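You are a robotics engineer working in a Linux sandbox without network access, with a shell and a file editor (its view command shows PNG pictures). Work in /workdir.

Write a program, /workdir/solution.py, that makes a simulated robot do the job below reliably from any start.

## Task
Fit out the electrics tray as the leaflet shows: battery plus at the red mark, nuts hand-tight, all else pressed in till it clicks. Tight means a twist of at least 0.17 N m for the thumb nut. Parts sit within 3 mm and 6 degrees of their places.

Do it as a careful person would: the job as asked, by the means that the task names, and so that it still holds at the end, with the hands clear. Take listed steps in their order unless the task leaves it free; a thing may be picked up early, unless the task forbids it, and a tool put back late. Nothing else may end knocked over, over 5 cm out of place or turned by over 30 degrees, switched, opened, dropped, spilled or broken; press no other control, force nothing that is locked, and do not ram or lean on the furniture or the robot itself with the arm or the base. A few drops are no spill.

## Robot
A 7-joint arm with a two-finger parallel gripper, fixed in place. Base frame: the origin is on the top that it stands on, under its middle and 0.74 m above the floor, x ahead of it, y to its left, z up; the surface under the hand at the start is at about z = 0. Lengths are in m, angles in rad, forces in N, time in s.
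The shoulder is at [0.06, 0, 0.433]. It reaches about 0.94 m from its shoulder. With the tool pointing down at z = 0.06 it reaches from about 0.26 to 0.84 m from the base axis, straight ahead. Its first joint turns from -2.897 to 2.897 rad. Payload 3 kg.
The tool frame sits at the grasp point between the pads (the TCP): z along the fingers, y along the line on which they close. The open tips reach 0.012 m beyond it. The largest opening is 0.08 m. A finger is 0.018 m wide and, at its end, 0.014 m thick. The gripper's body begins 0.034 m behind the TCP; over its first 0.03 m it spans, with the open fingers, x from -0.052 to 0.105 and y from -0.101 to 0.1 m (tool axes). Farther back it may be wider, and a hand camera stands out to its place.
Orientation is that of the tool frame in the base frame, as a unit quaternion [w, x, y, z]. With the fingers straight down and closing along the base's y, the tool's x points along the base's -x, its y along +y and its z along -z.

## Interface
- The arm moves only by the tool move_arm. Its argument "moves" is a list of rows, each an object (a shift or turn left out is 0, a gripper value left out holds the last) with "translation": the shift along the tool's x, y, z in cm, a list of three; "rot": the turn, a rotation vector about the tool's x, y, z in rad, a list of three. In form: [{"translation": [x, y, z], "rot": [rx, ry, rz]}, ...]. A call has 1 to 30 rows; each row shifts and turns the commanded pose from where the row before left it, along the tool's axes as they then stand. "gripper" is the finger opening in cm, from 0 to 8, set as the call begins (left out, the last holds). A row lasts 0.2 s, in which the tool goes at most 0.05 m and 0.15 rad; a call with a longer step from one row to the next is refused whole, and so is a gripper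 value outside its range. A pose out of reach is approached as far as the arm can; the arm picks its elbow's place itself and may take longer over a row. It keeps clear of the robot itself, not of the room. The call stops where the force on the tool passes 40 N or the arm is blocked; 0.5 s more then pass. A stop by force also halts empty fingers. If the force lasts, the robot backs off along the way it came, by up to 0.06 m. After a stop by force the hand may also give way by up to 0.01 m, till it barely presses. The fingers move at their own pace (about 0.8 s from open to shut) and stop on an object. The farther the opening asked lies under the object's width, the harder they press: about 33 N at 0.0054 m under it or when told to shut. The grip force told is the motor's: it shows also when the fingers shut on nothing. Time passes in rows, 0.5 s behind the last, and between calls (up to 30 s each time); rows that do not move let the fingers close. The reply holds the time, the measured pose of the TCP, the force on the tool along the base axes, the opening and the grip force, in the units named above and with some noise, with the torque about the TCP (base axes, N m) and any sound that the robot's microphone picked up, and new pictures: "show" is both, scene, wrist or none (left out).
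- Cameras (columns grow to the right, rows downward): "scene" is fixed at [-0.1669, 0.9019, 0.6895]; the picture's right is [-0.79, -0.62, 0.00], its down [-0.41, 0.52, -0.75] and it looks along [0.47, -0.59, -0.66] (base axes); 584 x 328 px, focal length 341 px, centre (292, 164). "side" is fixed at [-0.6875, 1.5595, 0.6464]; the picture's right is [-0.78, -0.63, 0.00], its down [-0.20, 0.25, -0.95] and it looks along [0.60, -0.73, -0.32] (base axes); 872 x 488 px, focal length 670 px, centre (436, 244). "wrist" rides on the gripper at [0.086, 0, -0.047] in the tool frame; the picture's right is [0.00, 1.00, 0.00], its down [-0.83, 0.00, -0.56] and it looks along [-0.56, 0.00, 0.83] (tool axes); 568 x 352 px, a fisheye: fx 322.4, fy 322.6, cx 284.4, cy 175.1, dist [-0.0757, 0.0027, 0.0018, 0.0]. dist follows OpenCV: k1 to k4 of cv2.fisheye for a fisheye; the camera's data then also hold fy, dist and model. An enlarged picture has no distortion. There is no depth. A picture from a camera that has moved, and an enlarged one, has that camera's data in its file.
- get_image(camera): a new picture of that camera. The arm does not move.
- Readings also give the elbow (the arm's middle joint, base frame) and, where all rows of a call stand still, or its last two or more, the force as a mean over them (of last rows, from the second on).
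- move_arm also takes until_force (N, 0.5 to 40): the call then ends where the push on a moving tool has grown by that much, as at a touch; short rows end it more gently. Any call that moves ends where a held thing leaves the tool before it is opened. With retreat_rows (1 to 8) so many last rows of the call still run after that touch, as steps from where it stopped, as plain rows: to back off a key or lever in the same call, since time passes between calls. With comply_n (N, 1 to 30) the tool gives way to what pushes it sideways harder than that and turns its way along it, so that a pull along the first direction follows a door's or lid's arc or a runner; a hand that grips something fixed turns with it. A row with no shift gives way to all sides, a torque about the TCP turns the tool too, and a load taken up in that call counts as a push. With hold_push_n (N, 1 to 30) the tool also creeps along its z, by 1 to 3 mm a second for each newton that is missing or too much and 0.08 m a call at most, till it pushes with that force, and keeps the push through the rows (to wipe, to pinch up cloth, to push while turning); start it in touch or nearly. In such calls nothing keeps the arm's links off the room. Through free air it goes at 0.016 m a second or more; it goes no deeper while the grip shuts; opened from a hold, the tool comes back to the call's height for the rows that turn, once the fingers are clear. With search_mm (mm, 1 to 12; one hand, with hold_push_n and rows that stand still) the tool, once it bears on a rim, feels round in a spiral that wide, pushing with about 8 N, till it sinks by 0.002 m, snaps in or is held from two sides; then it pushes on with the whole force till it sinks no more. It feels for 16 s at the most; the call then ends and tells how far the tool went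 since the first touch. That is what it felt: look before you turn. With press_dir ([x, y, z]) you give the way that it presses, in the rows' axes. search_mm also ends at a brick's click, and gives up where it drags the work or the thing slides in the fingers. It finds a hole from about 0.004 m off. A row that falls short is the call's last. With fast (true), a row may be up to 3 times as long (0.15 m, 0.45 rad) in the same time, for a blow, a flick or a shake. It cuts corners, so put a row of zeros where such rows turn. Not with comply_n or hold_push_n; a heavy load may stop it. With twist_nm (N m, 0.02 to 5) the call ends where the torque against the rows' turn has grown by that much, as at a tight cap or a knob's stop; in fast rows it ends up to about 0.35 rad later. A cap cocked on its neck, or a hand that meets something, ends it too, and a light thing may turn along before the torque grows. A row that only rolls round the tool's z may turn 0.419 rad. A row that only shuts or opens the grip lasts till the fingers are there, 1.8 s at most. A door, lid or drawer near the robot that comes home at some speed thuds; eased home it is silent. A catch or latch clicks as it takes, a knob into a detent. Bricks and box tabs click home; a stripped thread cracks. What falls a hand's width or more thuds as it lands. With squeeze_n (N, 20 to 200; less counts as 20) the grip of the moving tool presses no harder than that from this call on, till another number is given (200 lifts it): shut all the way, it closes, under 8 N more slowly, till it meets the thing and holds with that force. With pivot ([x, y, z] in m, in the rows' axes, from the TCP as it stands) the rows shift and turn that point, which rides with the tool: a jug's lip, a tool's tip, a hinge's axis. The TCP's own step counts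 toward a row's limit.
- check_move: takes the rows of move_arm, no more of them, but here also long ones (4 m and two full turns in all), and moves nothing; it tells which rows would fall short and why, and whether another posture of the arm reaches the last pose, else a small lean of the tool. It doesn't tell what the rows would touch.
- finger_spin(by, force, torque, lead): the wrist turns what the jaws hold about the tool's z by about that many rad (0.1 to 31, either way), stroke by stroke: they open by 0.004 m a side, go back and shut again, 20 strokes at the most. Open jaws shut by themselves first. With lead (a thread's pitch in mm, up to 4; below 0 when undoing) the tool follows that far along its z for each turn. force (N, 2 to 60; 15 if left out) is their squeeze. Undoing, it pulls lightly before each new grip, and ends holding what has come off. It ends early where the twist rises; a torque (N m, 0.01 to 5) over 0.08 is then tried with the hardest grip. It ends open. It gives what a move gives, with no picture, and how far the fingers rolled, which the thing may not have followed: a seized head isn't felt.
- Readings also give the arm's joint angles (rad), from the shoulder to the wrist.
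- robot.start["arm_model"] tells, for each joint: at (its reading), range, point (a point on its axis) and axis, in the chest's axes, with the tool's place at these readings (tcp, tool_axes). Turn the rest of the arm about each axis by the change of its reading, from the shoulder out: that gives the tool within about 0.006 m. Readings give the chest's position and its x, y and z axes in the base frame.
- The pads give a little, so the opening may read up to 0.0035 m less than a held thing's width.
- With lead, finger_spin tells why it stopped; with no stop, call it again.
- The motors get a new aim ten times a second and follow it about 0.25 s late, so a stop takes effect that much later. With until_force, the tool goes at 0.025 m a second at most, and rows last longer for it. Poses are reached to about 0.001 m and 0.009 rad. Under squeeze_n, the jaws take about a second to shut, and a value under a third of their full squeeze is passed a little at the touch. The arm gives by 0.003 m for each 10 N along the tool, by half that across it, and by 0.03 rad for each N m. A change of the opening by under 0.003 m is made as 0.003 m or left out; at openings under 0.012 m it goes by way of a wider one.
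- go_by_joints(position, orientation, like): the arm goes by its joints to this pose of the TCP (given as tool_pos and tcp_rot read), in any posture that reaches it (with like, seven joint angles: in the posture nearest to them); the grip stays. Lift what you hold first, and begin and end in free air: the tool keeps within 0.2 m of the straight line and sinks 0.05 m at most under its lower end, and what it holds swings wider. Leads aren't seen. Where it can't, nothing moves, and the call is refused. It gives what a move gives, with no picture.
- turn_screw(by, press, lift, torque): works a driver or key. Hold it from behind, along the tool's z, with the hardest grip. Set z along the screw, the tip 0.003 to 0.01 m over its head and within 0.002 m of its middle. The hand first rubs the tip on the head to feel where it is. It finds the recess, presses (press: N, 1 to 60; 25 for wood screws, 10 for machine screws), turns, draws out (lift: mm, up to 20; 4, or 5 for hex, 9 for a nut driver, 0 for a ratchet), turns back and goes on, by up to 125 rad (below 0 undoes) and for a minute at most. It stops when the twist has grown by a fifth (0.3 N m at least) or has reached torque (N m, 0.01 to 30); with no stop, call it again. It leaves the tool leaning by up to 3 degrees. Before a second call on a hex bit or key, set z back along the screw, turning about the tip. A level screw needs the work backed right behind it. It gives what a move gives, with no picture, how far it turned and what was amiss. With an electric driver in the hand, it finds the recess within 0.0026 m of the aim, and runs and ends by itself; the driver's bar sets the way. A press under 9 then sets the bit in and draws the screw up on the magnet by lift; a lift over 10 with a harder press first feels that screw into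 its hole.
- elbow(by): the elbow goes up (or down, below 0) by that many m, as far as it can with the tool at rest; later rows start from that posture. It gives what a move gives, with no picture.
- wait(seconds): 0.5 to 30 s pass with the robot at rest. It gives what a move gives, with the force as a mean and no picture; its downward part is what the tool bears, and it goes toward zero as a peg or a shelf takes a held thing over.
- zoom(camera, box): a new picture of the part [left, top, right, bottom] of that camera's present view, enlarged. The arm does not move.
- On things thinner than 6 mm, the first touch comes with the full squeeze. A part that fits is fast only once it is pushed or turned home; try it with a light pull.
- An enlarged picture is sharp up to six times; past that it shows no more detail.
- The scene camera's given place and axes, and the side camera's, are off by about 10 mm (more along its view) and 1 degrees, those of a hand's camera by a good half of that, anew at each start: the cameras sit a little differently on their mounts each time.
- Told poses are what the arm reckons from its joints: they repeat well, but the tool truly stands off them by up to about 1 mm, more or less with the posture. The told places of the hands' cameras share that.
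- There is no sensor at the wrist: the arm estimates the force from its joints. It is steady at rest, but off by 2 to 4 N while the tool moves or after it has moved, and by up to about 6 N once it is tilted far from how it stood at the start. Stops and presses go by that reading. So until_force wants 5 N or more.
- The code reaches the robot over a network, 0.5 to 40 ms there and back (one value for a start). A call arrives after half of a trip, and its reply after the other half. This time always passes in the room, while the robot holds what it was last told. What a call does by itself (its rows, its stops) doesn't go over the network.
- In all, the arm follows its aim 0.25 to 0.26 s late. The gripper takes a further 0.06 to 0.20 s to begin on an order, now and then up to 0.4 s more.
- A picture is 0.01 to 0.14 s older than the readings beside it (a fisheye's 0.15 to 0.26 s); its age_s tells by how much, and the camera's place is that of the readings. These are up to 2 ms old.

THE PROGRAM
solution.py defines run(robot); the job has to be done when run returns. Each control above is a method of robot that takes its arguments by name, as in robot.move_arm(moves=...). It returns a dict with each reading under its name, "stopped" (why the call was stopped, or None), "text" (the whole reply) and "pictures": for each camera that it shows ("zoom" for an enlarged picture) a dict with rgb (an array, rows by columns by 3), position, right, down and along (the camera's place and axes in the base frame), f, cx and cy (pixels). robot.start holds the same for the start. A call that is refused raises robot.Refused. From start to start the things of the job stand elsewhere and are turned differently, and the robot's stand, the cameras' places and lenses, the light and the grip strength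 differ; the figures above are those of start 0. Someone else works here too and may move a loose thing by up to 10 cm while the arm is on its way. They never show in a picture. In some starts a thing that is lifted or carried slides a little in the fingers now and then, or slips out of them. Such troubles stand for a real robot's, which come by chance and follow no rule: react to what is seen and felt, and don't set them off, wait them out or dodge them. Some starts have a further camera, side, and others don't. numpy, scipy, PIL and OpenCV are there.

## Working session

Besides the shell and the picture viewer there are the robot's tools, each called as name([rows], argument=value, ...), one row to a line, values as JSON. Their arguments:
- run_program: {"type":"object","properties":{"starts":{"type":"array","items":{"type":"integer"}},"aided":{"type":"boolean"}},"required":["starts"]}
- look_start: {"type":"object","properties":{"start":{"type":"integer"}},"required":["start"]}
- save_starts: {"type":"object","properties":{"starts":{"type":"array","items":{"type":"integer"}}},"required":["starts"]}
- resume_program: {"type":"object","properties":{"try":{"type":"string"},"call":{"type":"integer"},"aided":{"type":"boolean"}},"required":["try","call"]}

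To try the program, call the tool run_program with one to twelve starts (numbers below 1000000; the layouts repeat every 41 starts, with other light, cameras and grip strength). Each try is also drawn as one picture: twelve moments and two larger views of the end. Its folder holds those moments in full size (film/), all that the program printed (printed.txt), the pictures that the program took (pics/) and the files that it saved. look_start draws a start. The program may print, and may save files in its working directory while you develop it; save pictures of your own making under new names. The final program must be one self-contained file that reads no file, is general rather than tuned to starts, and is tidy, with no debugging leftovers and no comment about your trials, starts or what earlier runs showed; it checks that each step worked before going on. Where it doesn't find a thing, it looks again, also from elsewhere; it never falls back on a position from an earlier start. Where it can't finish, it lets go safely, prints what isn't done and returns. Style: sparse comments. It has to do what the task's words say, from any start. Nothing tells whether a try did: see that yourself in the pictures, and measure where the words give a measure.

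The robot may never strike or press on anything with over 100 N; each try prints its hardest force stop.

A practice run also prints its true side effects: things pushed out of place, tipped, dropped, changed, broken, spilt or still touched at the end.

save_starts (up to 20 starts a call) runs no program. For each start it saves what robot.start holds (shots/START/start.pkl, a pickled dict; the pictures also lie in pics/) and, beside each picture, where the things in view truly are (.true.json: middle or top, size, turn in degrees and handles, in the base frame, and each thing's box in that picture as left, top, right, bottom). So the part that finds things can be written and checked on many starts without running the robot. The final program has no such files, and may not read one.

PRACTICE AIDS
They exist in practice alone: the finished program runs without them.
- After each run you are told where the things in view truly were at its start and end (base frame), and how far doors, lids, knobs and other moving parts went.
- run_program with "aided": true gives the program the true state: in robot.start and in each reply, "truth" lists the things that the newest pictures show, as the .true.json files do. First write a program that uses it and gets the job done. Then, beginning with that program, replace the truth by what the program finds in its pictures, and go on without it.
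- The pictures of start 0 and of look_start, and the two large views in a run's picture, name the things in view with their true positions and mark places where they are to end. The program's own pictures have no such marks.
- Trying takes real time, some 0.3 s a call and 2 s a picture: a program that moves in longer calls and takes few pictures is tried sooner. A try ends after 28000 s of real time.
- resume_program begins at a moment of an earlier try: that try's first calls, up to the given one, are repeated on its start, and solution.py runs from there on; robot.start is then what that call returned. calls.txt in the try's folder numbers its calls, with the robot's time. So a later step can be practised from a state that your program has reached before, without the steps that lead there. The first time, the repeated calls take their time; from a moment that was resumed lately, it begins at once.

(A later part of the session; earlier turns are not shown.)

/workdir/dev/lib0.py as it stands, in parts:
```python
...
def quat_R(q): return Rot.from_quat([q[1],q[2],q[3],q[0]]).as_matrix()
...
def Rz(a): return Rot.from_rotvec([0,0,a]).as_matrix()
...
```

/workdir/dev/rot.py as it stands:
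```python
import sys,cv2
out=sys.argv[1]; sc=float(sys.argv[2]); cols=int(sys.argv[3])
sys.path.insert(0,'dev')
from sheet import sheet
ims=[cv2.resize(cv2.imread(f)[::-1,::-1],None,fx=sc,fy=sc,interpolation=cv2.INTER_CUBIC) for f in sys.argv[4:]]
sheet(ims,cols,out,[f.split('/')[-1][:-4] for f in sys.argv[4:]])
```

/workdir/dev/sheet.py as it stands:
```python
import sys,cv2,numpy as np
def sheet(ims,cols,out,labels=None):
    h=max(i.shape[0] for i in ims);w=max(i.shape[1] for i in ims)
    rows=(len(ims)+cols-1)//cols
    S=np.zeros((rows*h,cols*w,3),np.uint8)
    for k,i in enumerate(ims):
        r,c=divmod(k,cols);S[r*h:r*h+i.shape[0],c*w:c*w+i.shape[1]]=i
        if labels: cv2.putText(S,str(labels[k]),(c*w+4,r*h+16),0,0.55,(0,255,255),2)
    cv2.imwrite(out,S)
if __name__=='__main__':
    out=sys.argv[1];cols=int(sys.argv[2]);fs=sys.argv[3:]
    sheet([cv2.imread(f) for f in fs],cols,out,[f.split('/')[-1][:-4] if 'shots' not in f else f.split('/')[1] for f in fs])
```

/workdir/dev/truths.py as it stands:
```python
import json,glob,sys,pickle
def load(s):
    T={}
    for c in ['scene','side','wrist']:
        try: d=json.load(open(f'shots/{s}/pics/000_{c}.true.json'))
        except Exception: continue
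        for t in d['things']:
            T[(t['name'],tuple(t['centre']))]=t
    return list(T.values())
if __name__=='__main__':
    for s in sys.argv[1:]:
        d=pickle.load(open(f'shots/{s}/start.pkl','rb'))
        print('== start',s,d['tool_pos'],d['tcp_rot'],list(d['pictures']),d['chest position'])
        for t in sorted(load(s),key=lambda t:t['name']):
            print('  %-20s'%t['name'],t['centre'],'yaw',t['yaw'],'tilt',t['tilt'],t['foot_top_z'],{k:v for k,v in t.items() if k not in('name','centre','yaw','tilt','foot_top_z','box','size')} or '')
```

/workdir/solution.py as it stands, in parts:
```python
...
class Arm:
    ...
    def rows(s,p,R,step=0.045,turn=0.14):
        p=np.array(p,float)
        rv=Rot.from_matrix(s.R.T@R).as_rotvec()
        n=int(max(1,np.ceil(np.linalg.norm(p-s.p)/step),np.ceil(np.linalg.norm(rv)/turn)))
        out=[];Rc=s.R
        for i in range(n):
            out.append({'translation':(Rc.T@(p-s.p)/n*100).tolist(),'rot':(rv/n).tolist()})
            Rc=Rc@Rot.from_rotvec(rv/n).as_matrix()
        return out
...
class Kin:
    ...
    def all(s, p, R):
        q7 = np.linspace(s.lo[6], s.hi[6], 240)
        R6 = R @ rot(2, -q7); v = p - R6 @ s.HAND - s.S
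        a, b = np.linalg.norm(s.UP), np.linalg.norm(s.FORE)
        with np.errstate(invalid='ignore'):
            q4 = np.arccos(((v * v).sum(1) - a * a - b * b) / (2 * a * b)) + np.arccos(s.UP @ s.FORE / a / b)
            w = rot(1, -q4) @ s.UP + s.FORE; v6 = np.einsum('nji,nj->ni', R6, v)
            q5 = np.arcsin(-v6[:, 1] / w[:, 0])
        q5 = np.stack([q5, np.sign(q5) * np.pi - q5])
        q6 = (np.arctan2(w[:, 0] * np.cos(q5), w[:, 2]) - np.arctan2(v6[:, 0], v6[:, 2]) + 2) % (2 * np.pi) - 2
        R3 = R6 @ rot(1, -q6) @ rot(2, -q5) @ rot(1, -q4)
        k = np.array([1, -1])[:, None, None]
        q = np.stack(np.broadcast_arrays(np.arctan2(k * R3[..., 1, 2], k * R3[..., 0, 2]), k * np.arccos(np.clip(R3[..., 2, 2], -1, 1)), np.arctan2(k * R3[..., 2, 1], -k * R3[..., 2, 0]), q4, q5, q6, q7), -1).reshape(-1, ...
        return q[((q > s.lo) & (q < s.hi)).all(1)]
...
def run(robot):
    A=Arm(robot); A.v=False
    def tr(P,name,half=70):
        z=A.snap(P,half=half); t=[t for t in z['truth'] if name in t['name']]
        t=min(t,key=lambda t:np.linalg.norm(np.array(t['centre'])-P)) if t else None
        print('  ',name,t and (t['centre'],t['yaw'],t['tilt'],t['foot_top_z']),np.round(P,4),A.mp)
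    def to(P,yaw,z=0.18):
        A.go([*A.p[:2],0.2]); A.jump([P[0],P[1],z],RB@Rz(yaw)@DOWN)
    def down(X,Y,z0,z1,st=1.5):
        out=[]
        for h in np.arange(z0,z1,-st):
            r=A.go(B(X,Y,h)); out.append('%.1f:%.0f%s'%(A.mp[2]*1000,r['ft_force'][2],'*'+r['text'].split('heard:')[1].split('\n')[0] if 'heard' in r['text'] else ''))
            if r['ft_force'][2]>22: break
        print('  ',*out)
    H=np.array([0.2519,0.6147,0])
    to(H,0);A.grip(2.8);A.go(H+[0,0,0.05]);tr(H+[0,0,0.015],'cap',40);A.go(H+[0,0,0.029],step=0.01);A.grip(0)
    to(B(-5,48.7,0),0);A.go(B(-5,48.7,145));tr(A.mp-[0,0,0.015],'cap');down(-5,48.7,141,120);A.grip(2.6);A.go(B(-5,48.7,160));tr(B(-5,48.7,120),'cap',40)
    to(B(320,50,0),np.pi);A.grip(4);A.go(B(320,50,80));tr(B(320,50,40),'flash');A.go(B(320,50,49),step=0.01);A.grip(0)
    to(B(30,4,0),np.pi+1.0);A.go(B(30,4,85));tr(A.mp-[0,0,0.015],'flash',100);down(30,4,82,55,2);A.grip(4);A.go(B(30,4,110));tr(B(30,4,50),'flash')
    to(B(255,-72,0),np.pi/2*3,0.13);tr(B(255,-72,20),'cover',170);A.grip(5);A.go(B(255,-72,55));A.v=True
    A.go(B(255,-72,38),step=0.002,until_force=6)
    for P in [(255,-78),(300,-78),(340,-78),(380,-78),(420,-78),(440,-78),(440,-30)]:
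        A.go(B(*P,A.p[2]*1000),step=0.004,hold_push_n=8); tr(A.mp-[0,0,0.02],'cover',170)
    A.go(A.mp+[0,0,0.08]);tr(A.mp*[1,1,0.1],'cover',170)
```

resume_program(try="017_start3", call=118, aided=true)

```text
start 3: the program ran to its end; ended at 185 s after 69 calls; force stops 0; side effects: none; picture: runs/025_start3/film.png
truly, at the start (base frame, m): scooter battery middle [0.395, 0.645, 0.056], turned -90.0 degrees; hold-down bar middle [0.325, 0.645, 0.022], turned -90.0 degrees; five amp fuse middle [0.308, 0.155, 0.012], turned -11.0 degrees; ten amp fuse middle [0.307, 0.126, 0.012], turned -97.0 degrees; fifteen amp fuse middle [0.388, 0.024, 0.012], turned -83.0 degrees; ten amp fuse middle [0.426, 0.125, 0.012], turned 14.0 degrees; twenty amp fuse middle [0.275, 0.169, 0.018], turned -90.0 degrees; thirty amp fuse middle [0.332, 0.159, 0.012], turned 176.0 degrees; thumb nut middle [0.23, 0.694, 0.017], turned 175.0 degrees; thumb nut middle [0.261, 0.571, 0.017], turned -142.0 degrees; terminal cap middle [0.142, 0.66, 0.008], turned 25.0 degrees; terminal cap middle [0.253, 0.616, 0.017], turned 60.0 degrees; square relay middle [0.417, 0.278, 0.021], turned -8.0 degrees; square relay middle [0.372, 0.157, 0.021], turned -6.0 degrees; ignition unit middle [0.482, 0.467, 0.012], turned -11.0 degrees; finned regulator middle [0.4, 0.08, 0.028], turned -90.0 degrees
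truly, at the end (base frame, m): scooter battery middle [0.343, 0.426, 0.072], turned -90.0 degrees; hold-down bar middle [0.353, 0.426, 0.116], turned -90.0 degrees; five amp fuse middle [0.308, 0.155, 0.012], turned -14.0 degrees; ten amp fuse middle [0.307, 0.126, 0.012], turned -99.0 degrees; fifteen amp fuse middle [0.24, 0.457, 0.037], turned 90.0 degrees; ten amp fuse middle [0.426, 0.125, 0.012], turned 13.0 degrees; twenty amp fuse middle [0.275, 0.169, 0.018], turned -90.0 degrees; thirty amp fuse middle [0.332, 0.159, 0.012], turned 178.0 degrees; thumb nut middle [0.23, 0.694, 0.017], turned 175.0 degrees; thumb nut middle [0.261, 0.571, 0.017], turned -142.0 degrees; terminal cap middle [0.142, 0.66, 0.008], turned 25.0 degrees; terminal cap middle [0.334, 0.386, 0.119], turned 59.0 degrees; square relay middle [0.417, 0.278, 0.021], turned -8.0 degrees; square relay middle [0.372, 0.157, 0.021], turned -6.0 degrees; ignition unit middle [0.482, 0.467, 0.012], turned -11.0 degrees; finned regulator middle [0.4, 0.08, 0.028], turned -90.0 degrees
   cap ([0.253, 0.616, 0.017], 60.0, 0, [0.009, 0.024]) [0.2519 0.6147 0.015 ] [0.2518 0.6154 0.0505]
   cap ([0.332, 0.385, 0.132], 59.0, 0, [0.125, 0.14]) [0.3321 0.3839 0.1303] [0.3321 0.3839 0.1453]
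   141.1:0 139.3:-0 138.3:0 137.0:3 135.0:1 133.7:2 132.5:3 132.4:6 132.3:9 131.3:12* snap 131.3:15 131.3:20 130.9:22
   cap ([0.333, 0.385, 0.119], 59.0, 0, [0.111, 0.126]) [0.3326 0.3837 0.12  ] [0.3327 0.3829 0.1596]
   flash None [0.3339 0.0587 0.04  ] [0.334  0.0585 0.08  ]
refused 0 it found no way there; nothing moved
refused 1 it found no way there; nothing moved
   flash ([0.289, 0.352, 0.071], -33.0, 1, [0.05, 0.092]) [0.2891 0.3503 0.0748] [0.2891 0.3503 0.0898]
   89.3:20 88.9:23
   flash ([0.288, 0.348, 0.046], -29.0, 25, [0.021, 0.071]) [0.2879 0.3487 0.05  ] [0.2882 0.3489 0.1093]
   cover None [0.2119 0.1237 0.02  ] [0.2116 0.1234 0.1301]
go t 167.4 [211.8, 123.8, 44.4] err [-0.1, 0.1, 6.4] 0.0 F [0.0, 1.0, 0.0] g 0.0499 0.1 ['stopped in row 8: the force on the tool changed by as much as was asked; the commanded pose now lies on the ro']
go t 168.4 [207.7, 123.6, 44.0] err [1.8, -0.1, -0.4] 0.002 F [5.0, 0.4, 11.2] g 0.0499 0.0 
   cover None [0.2077 0.1236 0.024 ] [0.2077 0.1236 0.044 ]
go t 171.3 [206.1, 79.4, 44.3] err [0.2, 0.7, -0.1] 0.002 F [-0.7, 6.9, 9.3] g 0.0498 0.1 
   cover None [0.2061 0.0794 0.0243] [0.2061 0.0794 0.0443]
go t 174.1 [206.1, 40.3, 43.7] err [0.2, 1.6, -0.7] 0.006 F [1.6, 5.7, 7.3] g 0.0504 1.4 
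   cover None [0.2061 0.0403 0.0237] [0.2061 0.0403 0.0437]
go t 176.6 [205.5, 0.3, 43.8] err [-0.4, 1.6, -0.6] 0.008 F [0.3, 5.6, 6.9] g 0.0504 1.4 
   cover None [0.2055 0.0003 0.0238] [0.2055 0.0003 0.0438]
go t 179.2 [206.3, -40.8, 40.6] err [0.4, 0.5, -3.8] 0.002 F [-0.1, 2.7, 2.3] g 0.0499 0.0 
   cover None [ 0.2063 -0.0408  0.0206] [ 0.2063 -0.0408  0.0406]
go t 180.9 [205.4, -59.9, 38.5] err [-0.5, 1.4, -5.9] 0.008 F [0.3, 2.8, 4.3] g 0.0503 0.7 
   cover None [ 0.2054 -0.0599  0.0185] [ 0.2054 -0.0599  0.0385]
go t 183.8 [253.0, -61.0, 38.3] err [-0.9, 0.3, -6.1] 0.011 F [-5.1, 1.3, 7.2] g 0.0496 0.0 
   cover None [ 0.253  -0.061   0.0183] [ 0.253  -0.061   0.0383]
go t 184.8 [253.1, -60.1, 109.6] err [0.1, 0.9, -8.7] 0.003 F [-0.6, 0.4, 1.1] g 0.0499 0.1 
   cover None [ 0.2531 -0.0601  0.011 ] [ 0.2531 -0.0601  0.1096]
```

```bash
cd /workdir; python3 dev/rot.py viz/a.png 0.43 5 $(ls runs/025_start3/pics/*zoom.png | tail -15)
```

```text
(no output)
```

View /workdir/viz/a.png

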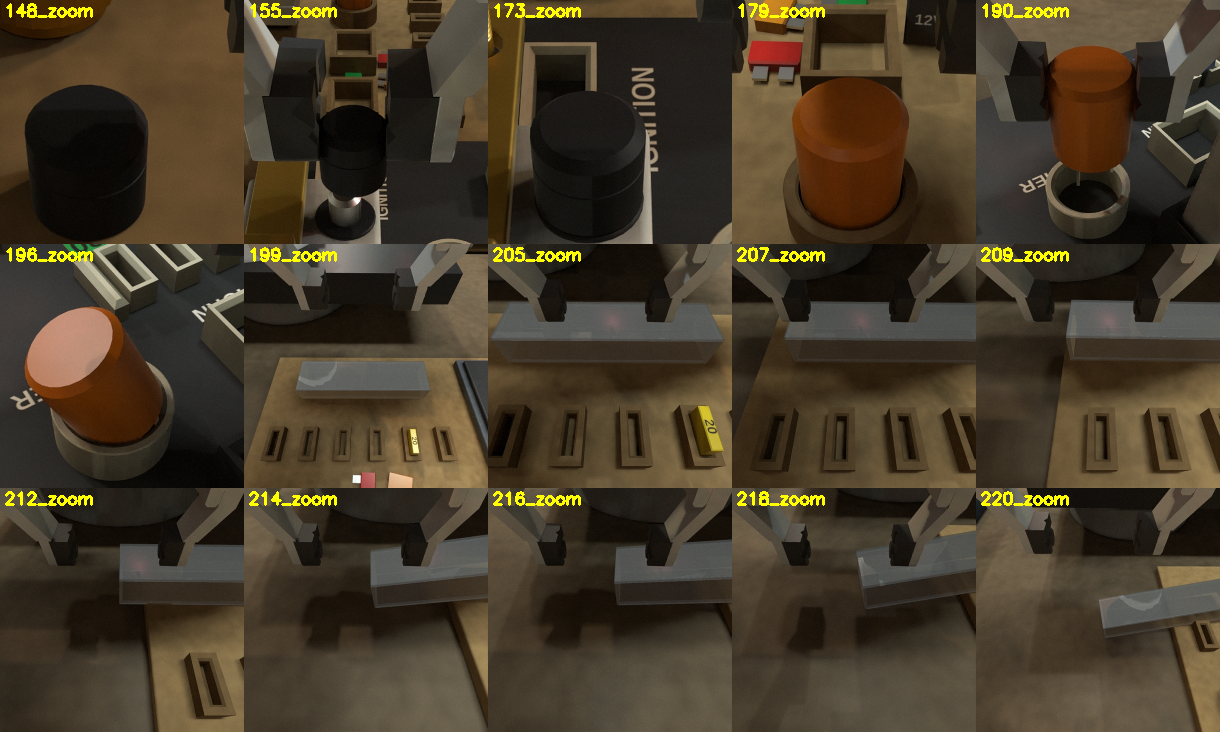

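```bash
cd /workdir
python3 - <<'EOF'
import sys,pickle,numpy as np,collections
sys.path.insert(0,'dev')
from lib0 import *
from truths import load
c=collections.Counter()
for s in list(range(44))+[82,83]:
    d=pickle.load(open(f'shots/{s}/start.pkl','rb')); w=d['pictures']['wrist']; R=quat_R(d['tcp_rot'])
    c[(tuple(np.round(R.T@(np.array(w['position'])-d['tool_pos']),3)),tuple(np.round(R.T@w['along'],2)),w['rgb'].shape,w.get('model'),tuple(np.round(d['chest position'],3)))]+=1
    if s<8: print(w['f'],w['fy'],w['cx'],w['cy'],w['dist'],d['tool_pos'])
print(c); print(w.keys(), d.keys()); print(d['arm_model'])
P={'A':(.285,.28,-90),'B':(.235,.38,-90),'C':(.47,.068,-135),'D':(.285,.38,-90),'E':(.285,.18,-90),'F':(.40,-.004,-135),'G':(.38,-.235,180),'H':(.38,-.285,180)}
L=dict(A=[0,8,11,14,18,28,39,20],B=[1,4,9,34],C=[2,7,10,13,15,22,26],D=[3,5,23,24,31,33,37],E=[6,16,21,25,29,38,40],F=[12,19,30],G=[17,32,27,35],H=[36])
import cv2
im=np.full((620,1200,3),255,np.uint8)
f=lambda x,y:(int(600+x),int(310-y))
cv2.rectangle(im,f(-360,160),f(360,-110),(150,150,150));cv2.rectangle(im,f(-145,100),f(145,-100),(150,150,150));cv2.line(im,f(-211,230),f(211,230),(0,0,0))
col={'amp':(0,0,255),'relay':(0,0,0),'ign':(255,0,0),'regul':(128,128,128),'flash':(0,140,255),'nut':(0,200,200),'cap':(255,0,255),'bar':(0,150,0),'batt':(200,200,0),'cover':(100,0,100)}
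for k,ss in L.items():
    for s in ss:
        for t in load(s):
            p=Rz(np.radians(P[k][2])).T@(np.array(t['centre'])-[*P[k][:2],0])*1000
            cv2.circle(im,f(*p[:2]),3,[v for n,v in col.items() if n in t['name']][0],-1)
            if t['foot_top_z'][0]>0.017: print(s,t['name'],np.round(p),t['tilt'],t['foot_top_z'])
cv2.imwrite('viz/a.png',im)
EOF
```

```text
322.4 322.6 284.4 175.1 [-0.0757  0.0027  0.0018  0.    ] [0.5471, -0.0666, 0.2548]
322.4 322.6 284.4 175.1 [-0.0757  0.0027  0.0018  0.    ] [0.4259, 0.3313, 0.282]
322.4 322.6 284.4 175.1 [-0.0757  0.0027  0.0018  0.    ] [0.4163, 0.1487, 0.3001]
322.4 322.6 284.4 175.1 [-0.0757  0.0027  0.0018  0.    ] [0.3118, 0.3021, 0.2531]
322.4 322.6 284.4 175.1 [-0.0757  0.0027  0.0018  0.    ] [0.0585, 0.5233, 0.2834]
322.4 322.6 284.4 175.1 [-0.0757  0.0027  0.0018  0.    ] [0.5553, 0.0713, 0.2527]
322.4 322.6 284.4 175.1 [-0.0757  0.0027  0.0018  0.    ] [0.5404, -0.045, 0.351]
322.4 322.6 284.4 175.1 [-0.0757  0.0027  0.0018  0.    ] [0.4495, 0.0674, 0.3599]
Counter({((np.float64(0.086), np.float64(0.001), np.float64(-0.047)), (np.float64(-0.56), np.float64(0.0), np.float64(0.83)), (352, 568, 3), 'fisheye', (np.float64(0.0), np.float64(-0.0), np.float64(0.433))): 8, ((np.float64(0.085), np.float64(-0.001), np.float64(-0.047)), (np.float64(-0.56), np.float64(-0.0), np.float64(0.83)), (352, 568, 3), 'fisheye', (np.float64(-0.0), np.float64(0.0), np.float64(0.433))): 7, ((np.float64(0.087), np.float64(0.0), np.float64(-0.047)), (np.float64(-0.56), np.float64(0.0), np.float64(0.83)), (352, 568, 3), 'fisheye', (np.float64(0.0), np.float64(-0.0), np.float64(0.433))): 6, ((np.float64(0.086), np.float64(-0.001), np.float64(-0.047)), (np.float64(-0.56), np.float64(0.0), np.float64(0.83)), (352, 568, 3), 'fisheye',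 (np.float64(0.0), np.float64(-0.0), np.float64(0.433))): 5, ((np.float64(0.085), np.float64(-0.0), np.float64(-0.047)), (np.float64(-0.56), np.float64(0.0), np.float64(0.83)), (352, 568, 3), 'fisheye', (np.float64(0.0), np.float64(0.0), np.float64(0.433))): 4, ((np.float64(0.085), np.float64(0.001), np.float64(-0.047)), (np.float64(-0.56), np.float64(0.0), np.float64(0.83)), (352, 568, 3), 'fisheye', (np.float64(0.0), np.float64(0.0), np.float64(0.433))): 4, ((np.float64(0.087), np.float64(-0.001), np.float64(-0.047)), (np.float64(-0.56), np.float64(-0.0), np.float64(0.83)), (352, 568, 3), 'fisheye', (np.float64(-0.0), np.float64(-0.0), np.float64(0.433))): 2, ((np.float64(0.086), np.float64(0.001), np.float64(-0.048)), (np.float64(-0.56), np.float64(-0.0), np.float64(0.83)), (352, 568, 3), 'fisheye', (np.float64(0.0), np.float64(0.0), np.float64(0.433))): 2, ((np.float64(0.085), np.float64(-0.001), np.float64(-0.048)), (np.float64(-0.56), np.float64(0.0), np.float64(0.83)), (352, 568, 3), 'fisheye', (np.float64(0.0), np.float64(0.0), np.float64(0.433))): 1, ((np.float64(0.087), np.float64(0.0), np.float64(-0.048)), (np.float64(-0.56), np.float64(0.0), np.float64(0.83)), (352, 568, 3), 'fisheye', (np.float64(-0.0), np.float64(0.0), np.float64(0.433))): 1, ((np.float64(0.084), np.float64(-0.001), np.float64(-0.047)), (np.float64(-0.56), np.float64(-0.0), np.float64(0.83)), (352, 568, 3), 'fisheye', (np.float64(-0.0), np.float64(0.0), np.float64(0.433))): 1, ((np.float64(0.086), np.float64(-0.001), np.float64(-0.048)), (np.float64(-0.56), np.float64(-0.0), np.float64(0.83)), (352, 568, 3), 'fisheye', (np.float64(-0.0), np.float64(-0.0), np.float64(0.433))): 1, ((np.float64(0.087), np.float64(0.001), np.float64(-0.048)), (np.float64(-0.56), np.float64(0.0), np.float64(0.83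)), (352, 568, 3), 'fisheye', (np.float64(-0.0), np.float64(-0.0), np.float64(0.433))): 1, ((np.float64(0.084), np.float64(0.0), np.float64(-0.047)), (np.float64(-0.56), np.float64(-0.0), np.float64(0.83)), (352, 568, 3), 'fisheye', (np.float64(0.0), np.float64(0.0), np.float64(0.433))): 1, ((np.float64(0.086), np.float64(0.002), np.float64(-0.047)), (np.float64(-0.56), np.float64(0.0), np.float64(0.83)), (352, 568, 3), 'fisheye', (np.float64(-0.0), np.float64(-0.0), np.float64(0.433))): 1, ((np.float64(0.087), np.float64(0.001), np.float64(-0.047)), (np.float64(-0.56), np.float64(-0.0), np.float64(0.83)), (352, 568, 3), 'fisheye', (np.float64(-0.0), np.float64(0.0), np.float64(0.433))): 1})
dict_keys(['position', 'right', 'down', 'along', 'f', 'cx', 'cy', 'fy', 'dist', 'model', 'age_s', 'rgb']) dict_keys(['stopped', 'text', 't', 'tool_pos', 'tcp_rot', 'ft_force', 'wrist_torque', 'grip_width', 'finger_force', 'joint angles', 'elbow', 'chest position', 'chest axes', 'pictures', 'arm_model'])
{'at': [0.55362, 0.0843, 0.02915, 2.35131, -0.00401, 0.70668, 0.58521], 'range': [[-2.86234, 2.86234], [-1.72788, 1.72788], [-2.86234, 2.86234], [0.10472, 3.03687], [-2.86234, 2.86234], [-0.57596, 3.12414], [-3.64774, 2.07694]], 'point': [[0.06, 0.0, 0.0], [0.06, 0.0, 0.0], [0.0826, 0.014, 0.3149], [0.1513, 0.0593, 0.308], [0.4114, 0.2314, 0.0693], [0.4114, 0.2314, 0.0693], [0.4846, 0.28, -0.0378]], 'axis': [[0.0, 0.0, 1.0], [-0.5258, 0.8506, 0.0], [0.0717, 0.0443, 0.9964], [-0.5503, 0.8349, 0.0025], [0.5406, 0.3586, -0.761], [-0.5529, 0.8333, -0.0001], [-0.0005, -0.0005, -1.0]], 'slides': [False, False, False, False, False, False, False], 'tcp': [0.4846, 0.2799, -0.1378], 'tool_axes': [[-1.0, -0.0005, 0.0005], [-0.0005, 1.0, -0.0005], [-0.0005, -0.0005, -1.0]]}Traceback (most recent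 call last):
  File "<stdin>", line 22, in <module>
IndexError: list index out of range
```

View /workdir/viz/a.png

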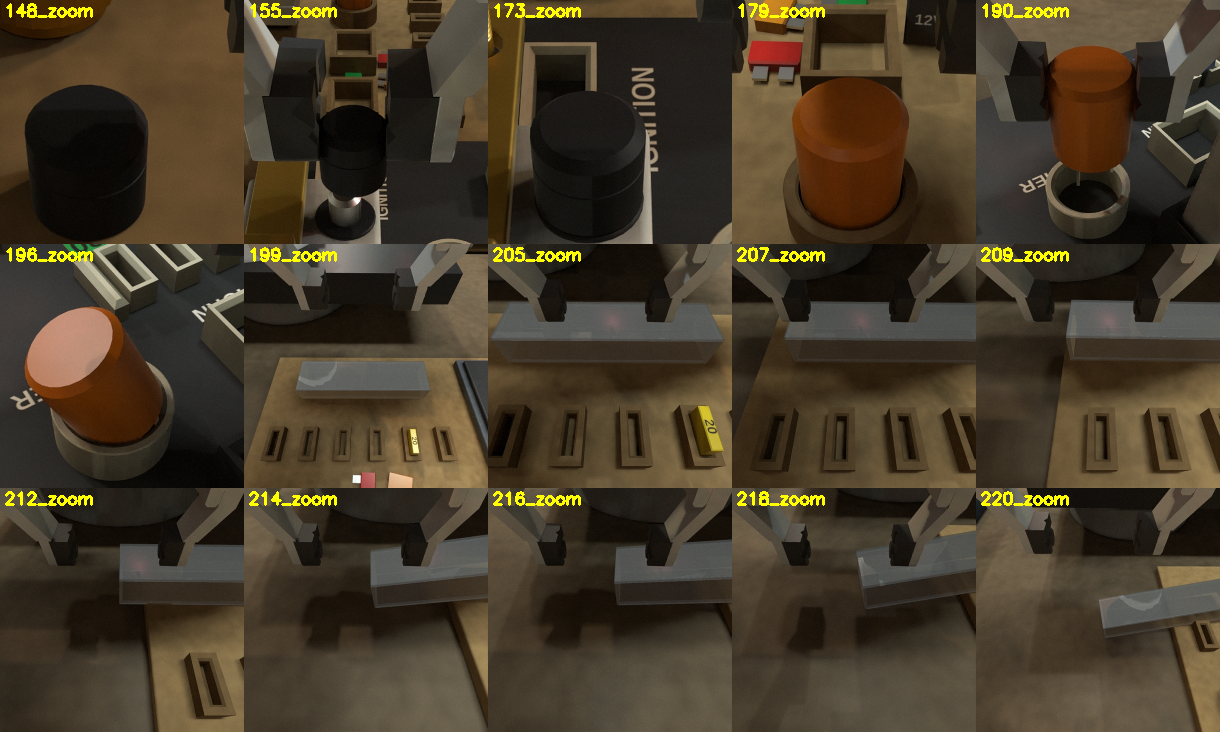

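```bash
mkdir -p /workdir/src; cd /workdir; cat > src/10_geometry.py <<'EOF'
"""Fits out the electrics tray.

Lengths are in mm. Places are in the board's frame: its origin is on the table
under the middle of the tray, X runs to the right and Y towards the leaflet.
A part's origin is the middle of its foot, with z up as it is fitted.
"""
import itertools

import cv2
import numpy as np
from scipy.spatial.transform import Rotation

PI = np.pi
EYE = np.eye(3)
UP = EYE[2]
DOWN = np.diag([-1.0, 1.0, -1.0])
CORNERS = np.array(list(itertools.product((-1.0, 1.0), repeat=3)))


class Trouble(Exception):
    pass


# ---------------------------------------------------------------- geometry

def rot(axis, angle):
    angle = np.asarray(angle, float)
    R = np.zeros(angle.shape + (3, 3))
    i, j = (axis + 1) % 3, (axis + 2) % 3
    R[..., axis, axis] = 1
    R[..., i, i] = R[..., j, j] = np.cos(angle)
    R[..., j, i] = np.sin(angle)
    R[..., i, j] = -np.sin(angle)
    return R


def spin(vector):
    return Rotation.from_rotvec(vector).as_matrix()


def spin_of(R):
    return Rotation.from_matrix(R).as_rotvec()


def pose(p=(0, 0, 0), R=EYE):
    p, R = np.asarray(p, float), np.asarray(R, float)
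    T = np.zeros(np.broadcast_shapes(p.shape[:-1], R.shape[:-2]) + (4, 4))
    T[..., :3, :3], T[..., :3, 3], T[..., 3, 3] = R, p, 1
    return T


def inv(T):
    R = np.swapaxes(T[..., :3, :3], -1, -2)
    return pose(-(R @ T[..., :3, 3:])[..., 0], R)


def carry(T, points):
    return np.asarray(points, float) @ np.swapaxes(T[..., :3, :3], -1, -2) + T[..., None, :3, 3]


def shifted(T, by):
    return pose(T[..., :3, 3] + by, T[..., :3, :3])


def norm(v):
    return np.sqrt((np.asarray(v) ** 2).sum(-1))


def unit(v):
    return v / np.maximum(norm(v), 1e-9)[..., None]


def angle_between(a, b):
    return np.arccos(np.clip((a * b).sum(-1), -1, 1))


def around(n):
    return np.arange(n) * 2 * PI / n


class Boxes:
    """Oriented boxes: poses T and half sizes h."""

    def __init__(self, T=(), h=()):
        self.T = np.reshape(T, (-1, 4, 4))
        self.h = np.reshape(h, (-1, 3))

    @staticmethod
    def span(x, y, z):
        lo, hi = np.transpose([x, y, z])
        return Boxes(pose((lo + hi) / 2), abs(hi - lo) / 2)

    @staticmethod
    def block(w, d, z, x=0, y=0):
        return Boxes.span((x - w / 2, x + w / 2), (y - d / 2, y + d / 2), z)

    @staticmethod
    def drum(d, z, x=0, y=0):
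        T = pose((x, y, np.mean(z)), rot(2, around(8)[:4]))
        return Boxes(T, [(d / 2, d / 4.83, (z[1] - z[0]) / 2)] * 4)

    def __add__(self, other):
        return Boxes(np.r_[self.T, other.T], np.r_[self.h, other.h])

    def at(self, T):
        return Boxes(T @ self.T, self.h)

    def corners(self):
        return carry(self.T, CORNERS * self.h[:, None]).reshape(-1, 3)

    def local(self, points):
        R, c = self.T[:, :3, :3], self.T[:, :3, 3]
        flat = np.reshape(points, (-1, 3)) @ R.transpose(1, 0, 2).reshape(3, -1)
        return flat.reshape(np.shape(points)[:-1] + c.shape) - np.einsum('nij,ni->nj', R, c)

    def distance(self, points):
        return norm(np.maximum(abs(self.local(points)) - self.h, 0))

    def near(self, point, reach):
        keep = self.distance(point) < reach
        return Boxes(self.T[keep], self.h[keep])

    def hide(self, points, eye, shrink=0.25):
        """Whether the sight line from each point to the eye passes through a box."""
        a = self.local(points)
        d = self.local(eye) - a
        d = np.where(abs(d) < 1e-9, 1e-9, d)
        h = np.maximum(self.h - shrink, 0.05)
        lo, hi = (-h - a) / d, (h - a) / d
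        enter, leave = np.minimum(lo, hi).max(-1), np.maximum(lo, hi).min(-1)
        return ((enter < leave) & (leave > 0) & (enter < 1)).any(-1)


def separation(Ta, ha, Tb, hb):
    """The widest gap between pairs of boxes over their separating axes."""
    At = Ta[:, :3, :3].transpose(0, 2, 1)
    R = At @ Tb[:, :3, :3]
    t = (At @ (Tb[:, :3, 3:] - Ta[:, :3, 3:]))[..., 0]
    A = abs(R)
    gap = np.maximum((abs(t) - ha - (A * hb[:, None]).sum(2)).max(1),
                     (abs((R * t[..., None]).sum(1)) - hb - (A * ha[..., None]).sum(1)).max(1))
    for i, j in itertools.product(range(3), repeat=2):
        a, b, c, d = (i + 1) % 3, (i + 2) % 3, (j + 1) % 3, (j + 2) % 3
        length = np.sqrt(np.maximum(1 - R[:, i, j] ** 2, 1e-12))
        g = (abs(t[:, b] * R[:, a, j] - t[:, a] * R[:, b, j])
             - ha[:, a] * A[:, b, j] - ha[:, b] * A[:, a, j] - hb[:, c] * A[:, i, d] - hb[:, d] * A[:, i, c])
        gap = np.where(length > 0.03, np.maximum(gap, g / length), gap)
    return gap


def clearance(movers, poses, obstacles, cap=12.0):
    """Gap of each moving box to the obstacles at each pose, up to cap."""
    poses = np.reshape(poses, (-1, 4, 4))
    gaps = np.full((len(poses), len(movers.h)), float(cap))
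    if not gaps.size or not len(obstacles.h):
        return gaps
    for first in range(0, len(poses), 500):
        T = poses[first:first + 500, None] @ movers.T
        for m, h in enumerate(movers.h):
            centres = T[:, m, :3, 3]
            middle = centres.mean(0)
            close = obstacles.near(middle, norm(centres - middle).max() + norm(h) + cap)
            if not len(close.h):
                continue
            k, n = np.nonzero(close.distance(centres) < norm(h) + cap)
            if len(k):
                gap = separation(T[k, m], np.tile(h, (len(k), 1)), close.T[n], close.h[n])
                np.minimum.at(gaps[:, m], first + k, gap)
    return gaps


EOF
cat > src/20_arm.py <<'EOF'
# ---------------------------------------------------------------- the arm

TIP = 12.0
HAND = (Boxes.span((-21, 21), (-102, 102), (-70, -35))
        + Boxes.span((-31, 31), (-102, 102), (-118, -70))
        + Boxes.span((-46, 46), (-46, 46), (-165, -112))
        + Boxes.span((-54.5, -20), (-22, 22), (-87, -48.7))
        + Boxes(pose((92.5, 0, -69), rot(1, -0.598)), (13.5, 16, 12.8))
        + Boxes(pose((55, 0, -90), rot(1, -0.45)), (36, 14, 11)))


def fingers(shut, opening):
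    """The room that the fingers take up between two openings; the tips come first."""
    a, b = shut / 2, opening / 2
    boxes = Boxes()
    for x, inner, outer, z in ((9, 0, 14, (-9, TIP)), (10, 2, 21, (-20, -9)), (10.5, 4, 27, (-36, -20))):
        for side in (-1, 1):
            boxes += Boxes.span((-x, x), (side * (a + inner), side * (b + outer)), z)
    return boxes


def tool(yaw, tilt=0.0):
    """Fingers down; a positive tilt lifts the camera."""
    return rot(2, yaw) @ rot(1, tilt) @ DOWN


class Joints:
    UPPER = np.array([82.5, 0, 316])
    FORE = np.array([-82.5, 0, 384])
    WRIST = np.array([-88.0, 0, 207])

    def __init__(self, start):
        self.lo, self.hi = np.transpose(start['arm_model']['range'])
        self.shoulder = np.array(start['chest position']) * 1000 + (60, 0, 0)

    def chain(self, q):
        q = np.moveaxis(np.asarray(q, float), -1, 0)
        R3 = rot(2, q[0]) @ rot(1, q[1]) @ rot(2, q[2])
        R4 = R3 @ rot(1, q[3])
        R6 = R4 @ rot(2, q[4]) @ rot(1, q[5])
        elbow = self.shoulder + R3 @ self.UPPER
        wrist = elbow + R4 @ self.FORE
        return elbow, wrist, R4, R6, pose(wrist + R6 @ self.WRIST, R6 @ rot(2, q[6]))

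    def forward(self, q):
        return self.chain(q)[-1]

    def balls(self, q):
        """Spheres round the forearm and the wrist."""
        elbow, wrist, R4, R6, _ = self.chain(q)
        centres = [elbow] + [wrist - R4[..., 2] * d for d in (300, 220, 150, 80)]
        centres += [wrist + R6 @ v for v in ((0, -45, 0), (0, 45, 0), (-88, 0, 0), (-88, 0, -35))]
        return np.stack(centres, -2), np.array([85, 70, 68, 78, 88, 60, 60, 55, 50])

    def postures(self, T):
        """All joint settings that reach T, sampled along the last joint."""
        q7 = np.linspace(self.lo[6], self.hi[6], 360)
        R6 = T[:3, :3] @ rot(2, -q7)
        v = T[:3, 3] - R6 @ self.WRIST - self.shoulder
        a, b = norm(self.UPPER), norm(self.FORE)
        with np.errstate(invalid='ignore'):
            q4 = np.arccos(((v * v).sum(1) - a * a - b * b) / (2 * a * b))
            q4 += np.arccos(self.UPPER @ self.FORE / a / b)
            w = rot(1, -q4) @ self.UPPER + self.FORE
            v6 = np.einsum('nji,nj->ni', R6, v)
            q5 = np.arcsin(-v6[:, 1] / w[:, 0])
        q5 = np.stack([q5, np.sign(q5) * PI - q5])
        q6 = (np.arctan2(w[:, 0] * np.cos(q5), w[:, 2]) - np.arctan2(v6[:, 0], v6[:, 2]) + 2) % (2 * PI) - 2
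        R3 = R6 @ rot(1, -q6) @ rot(2, -q5) @ rot(1, -q4)
        k = np.array([1, -1])[:, None, None]
        q = np.stack(np.broadcast_arrays(
            np.arctan2(k * R3[..., 1, 2], k * R3[..., 0, 2]), k * np.arccos(np.clip(R3[..., 2, 2], -1, 1)),
            np.arctan2(k * R3[..., 2, 1], -k * R3[..., 2, 0]), q4, q5, q6, q7), -1).reshape(-1, 7)
        return q[self.slack(q) > 0.04]

    def slack(self, q):
        return np.minimum(q - self.lo, self.hi - q).min(-1)

    def strain(self, q):
        tight = np.maximum(0.25 - np.minimum(q - self.lo, self.hi - q), 0)
        return (0.3 * q[..., 2] ** 2 + (np.sin(q[..., 1]) * np.sin(q[..., 2])) ** 2 + 0.06 * q[..., 4] ** 2
                + 20 * (tight ** 2).sum(-1) + 4 * np.maximum(0.8 - q[..., 3], 0))

    def follow(self, q, T):
        """The posture that the arm slides into from q on a short straight way to T."""
        q = np.array(q, float)
        for _ in range(25):
            F = self.forward(q + np.r_[np.zeros((1, 7)), 1e-4 * np.eye(7)])
            F = np.r_[F, T[None]]
            d = np.c_[(F[1:, :3, 3] - F[0, :3, 3]) / 300, spin_of(F[1:, :3, :3] @ F[0, :3, :3].T)]
            J, error = d[:7].T / 1e-4, d[7]
            if norm(error) < 3e-4:
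                return q
            step = J.T @ np.linalg.solve(J @ J.T + 1e-4 * np.eye(6), error)
            q += step * min(1, 0.2 / abs(step).max())
        return None


class Arm:
    """The robot's controls, with poses in the board's frame."""

    def __init__(self, robot):
        self.robot = robot
        self.joints = Joints(robot.start)
        self.base = np.eye(4)
        self.sounds = []
        self.read(robot.start)
        self.aim = self.told

    def read(self, reply):
        w, x, y, z = reply['tcp_rot']
        self.told = pose(np.array(reply['tool_pos']) * 1000, Rotation.from_quat([x, y, z, w]).as_matrix())
        self.q = np.array(reply['joint angles'])
        self.width = reply['grip_width'] * 1000
        self.effort = np.array(reply['ft_force'])
        self.text = reply['text']
        self.stopped = bool(reply['stopped'])
        self.sounds += [line[6:] for line in self.text.split('\n') if line.startswith('heard:')]

    @property
    def T(self):
        return self.base @ self.told

    @property
    def goal(self):
        return self.base @ self.aim

    @property
    def force(self):
        return self.base[:3, :3] @ self.effort

    def rows(self, T, step, turn=0.14):
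        move = inv(self.goal) @ T
        twist = spin_of(move[:3, :3])
        n = int(max(1, np.ceil(norm(move[:3, 3]) / step), np.ceil(norm(twist) / turn)))
        return [{'translation': (spin(-twist * i / n) @ move[:3, 3] / n / 10).tolist(),
                 'rot': (twist / n).tolist()} for i in range(n)]

    def reaches(self, T):
        return 'fall short' not in self.robot.check_move(moves=self.rows(T, 20)[:30])['text']

    def line(self, T, step=40.0, **options):
        """Moves straight to T and tells whether it got there without a stop."""
        rows = self.rows(T, step)
        for first in range(0, len(rows), 30):
            self.read(self.robot.move_arm(moves=rows[first:first + 30], **options))
            if self.stopped or 'commanded pose' in self.text or 'fell short' in self.text:
                self.aim = self.told
                return False
        self.aim = inv(self.base) @ T
        if 'hold_push_n' in options or norm(self.aim[:3, 3] - self.told[:3, 3]) > 14:
            self.aim = self.told
            return False
        return True

    def nudge(self, by, step=40.0, **options):
        return self.line(shifted(self.goal, by), step, **options)

    def grip(self, opening):
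        self.read(self.robot.move_arm(moves=[{}], gripper=float(np.clip(opening, 0, 80)) / 10))

    def rest(self, seconds=0.5):
        self.read(self.robot.wait(seconds=seconds))

    def swing(self, q, T=None, depth=0):
        """Goes by the joints; a refused way is taken in halves."""
        target = self.joints.forward(q) if T is None else inv(self.base) @ T
        x, y, z, w = Rotation.from_matrix(target[:3, :3]).as_quat().tolist()
        try:
            self.read(self.robot.go_by_joints(position=(target[:3, 3] / 1000).tolist(), orientation=[w, x, y, z],
                                              like=np.asarray(q).tolist()))
        except self.robot.Refused as refusal:
            if depth > 2:
                raise Trouble('the arm found no way: %s' % refusal)
            self.swing((self.q + q) / 2, None, depth + 1)
            return self.swing(q, T, depth + 1)
        self.aim = target
        if self.stopped or norm(target[:3, 3] - self.told[:3, 3]) > 6:
            self.aim = self.told
            raise Trouble('the arm was stopped on its way')


EOF
cat > dev/build.sh <<'EOF'
#!/bin/bash
# build.sh [extra files]: src/*.py + extras -> solution.py
cd /workdir; cat src/[0-9]*.py "$@" > solution.py; python3 -c "import ast;ast.parse(open('solution.py').read())"
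EOF
chmod +x dev/build.sh
python3 - <<'EOF'
import sys,pickle,numpy as np,time
exec(open('src/10_geometry.py').read()+open('src/20_arm.py').read())
d=pickle.load(open('shots/3/start.pkl','rb')); J=Joints(d)
print(J.forward(d['joint angles'])[:3,3],d['tool_pos'])
T=pose((274,44,34),tool(PI/2)); t=time.time(); Q=J.postures(T); q=Q[J.strain(Q).argmin()]; print(q,time.time()-t); t=time.time(); print(J.follow(q,shifted(T,[0,0,60])),time.time()-t)
print(HAND.corners().reshape(-1,8,3)[4][[0,1,4,5]][:,[0,2]])
G=Boxes.span((-999,999),(-999,999),(-50,0))
for t in (0,45,50,55,-40):
    print(t,(30-clearance(fingers(20,20)+HAND,pose((0,0,30),tool(0,np.radians(t))),G,100)).round(1))
EOF
```

```text
[312.1121743  302.42386056 253.40771827] [0.3118, 0.3021, 0.2531]
[-0.37793763  0.6763387   0.23902501  2.66232656 -2.4528242   0.23532879
  0.70556819] 0.0009465217590332031
[-0.27184553  0.42030362  0.14634176  2.77897924 -2.30427186  0.08016222
  0.59699851] 0.005395174026489258
[[ 88.54902677 -87.17910368]
 [ 74.13646552 -66.02164452]
 [110.86353448 -71.97835548]
 [ 96.45097323 -50.82089632]]
0 [[ 12.   12.   -9.   -9.  -20.  -20.  -35.  -70.  -70.  -48.7 -50.8 -64.4]]
45 [[ 14.8  14.8   0.7   0.7  -6.7  -6.7  -9.9 -27.6 -46.7   4.1 -70.  -70. ]]
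50 [[ 14.6  14.6   1.9   1.9  -4.8  -4.8  -6.4 -21.2 -36.8  10.4 -70.  -70. ]]
55 [[ 14.3  14.3   3.    3.   -2.9  -2.9  -2.9 -14.8 -26.6  16.7 -70.  -69.5]]
-40 [[ 15.   15.   -0.5  -0.5  -8.6  -8.6 -13.3 -33.7 -56.2 -50.2  23.1   3.8]]
```

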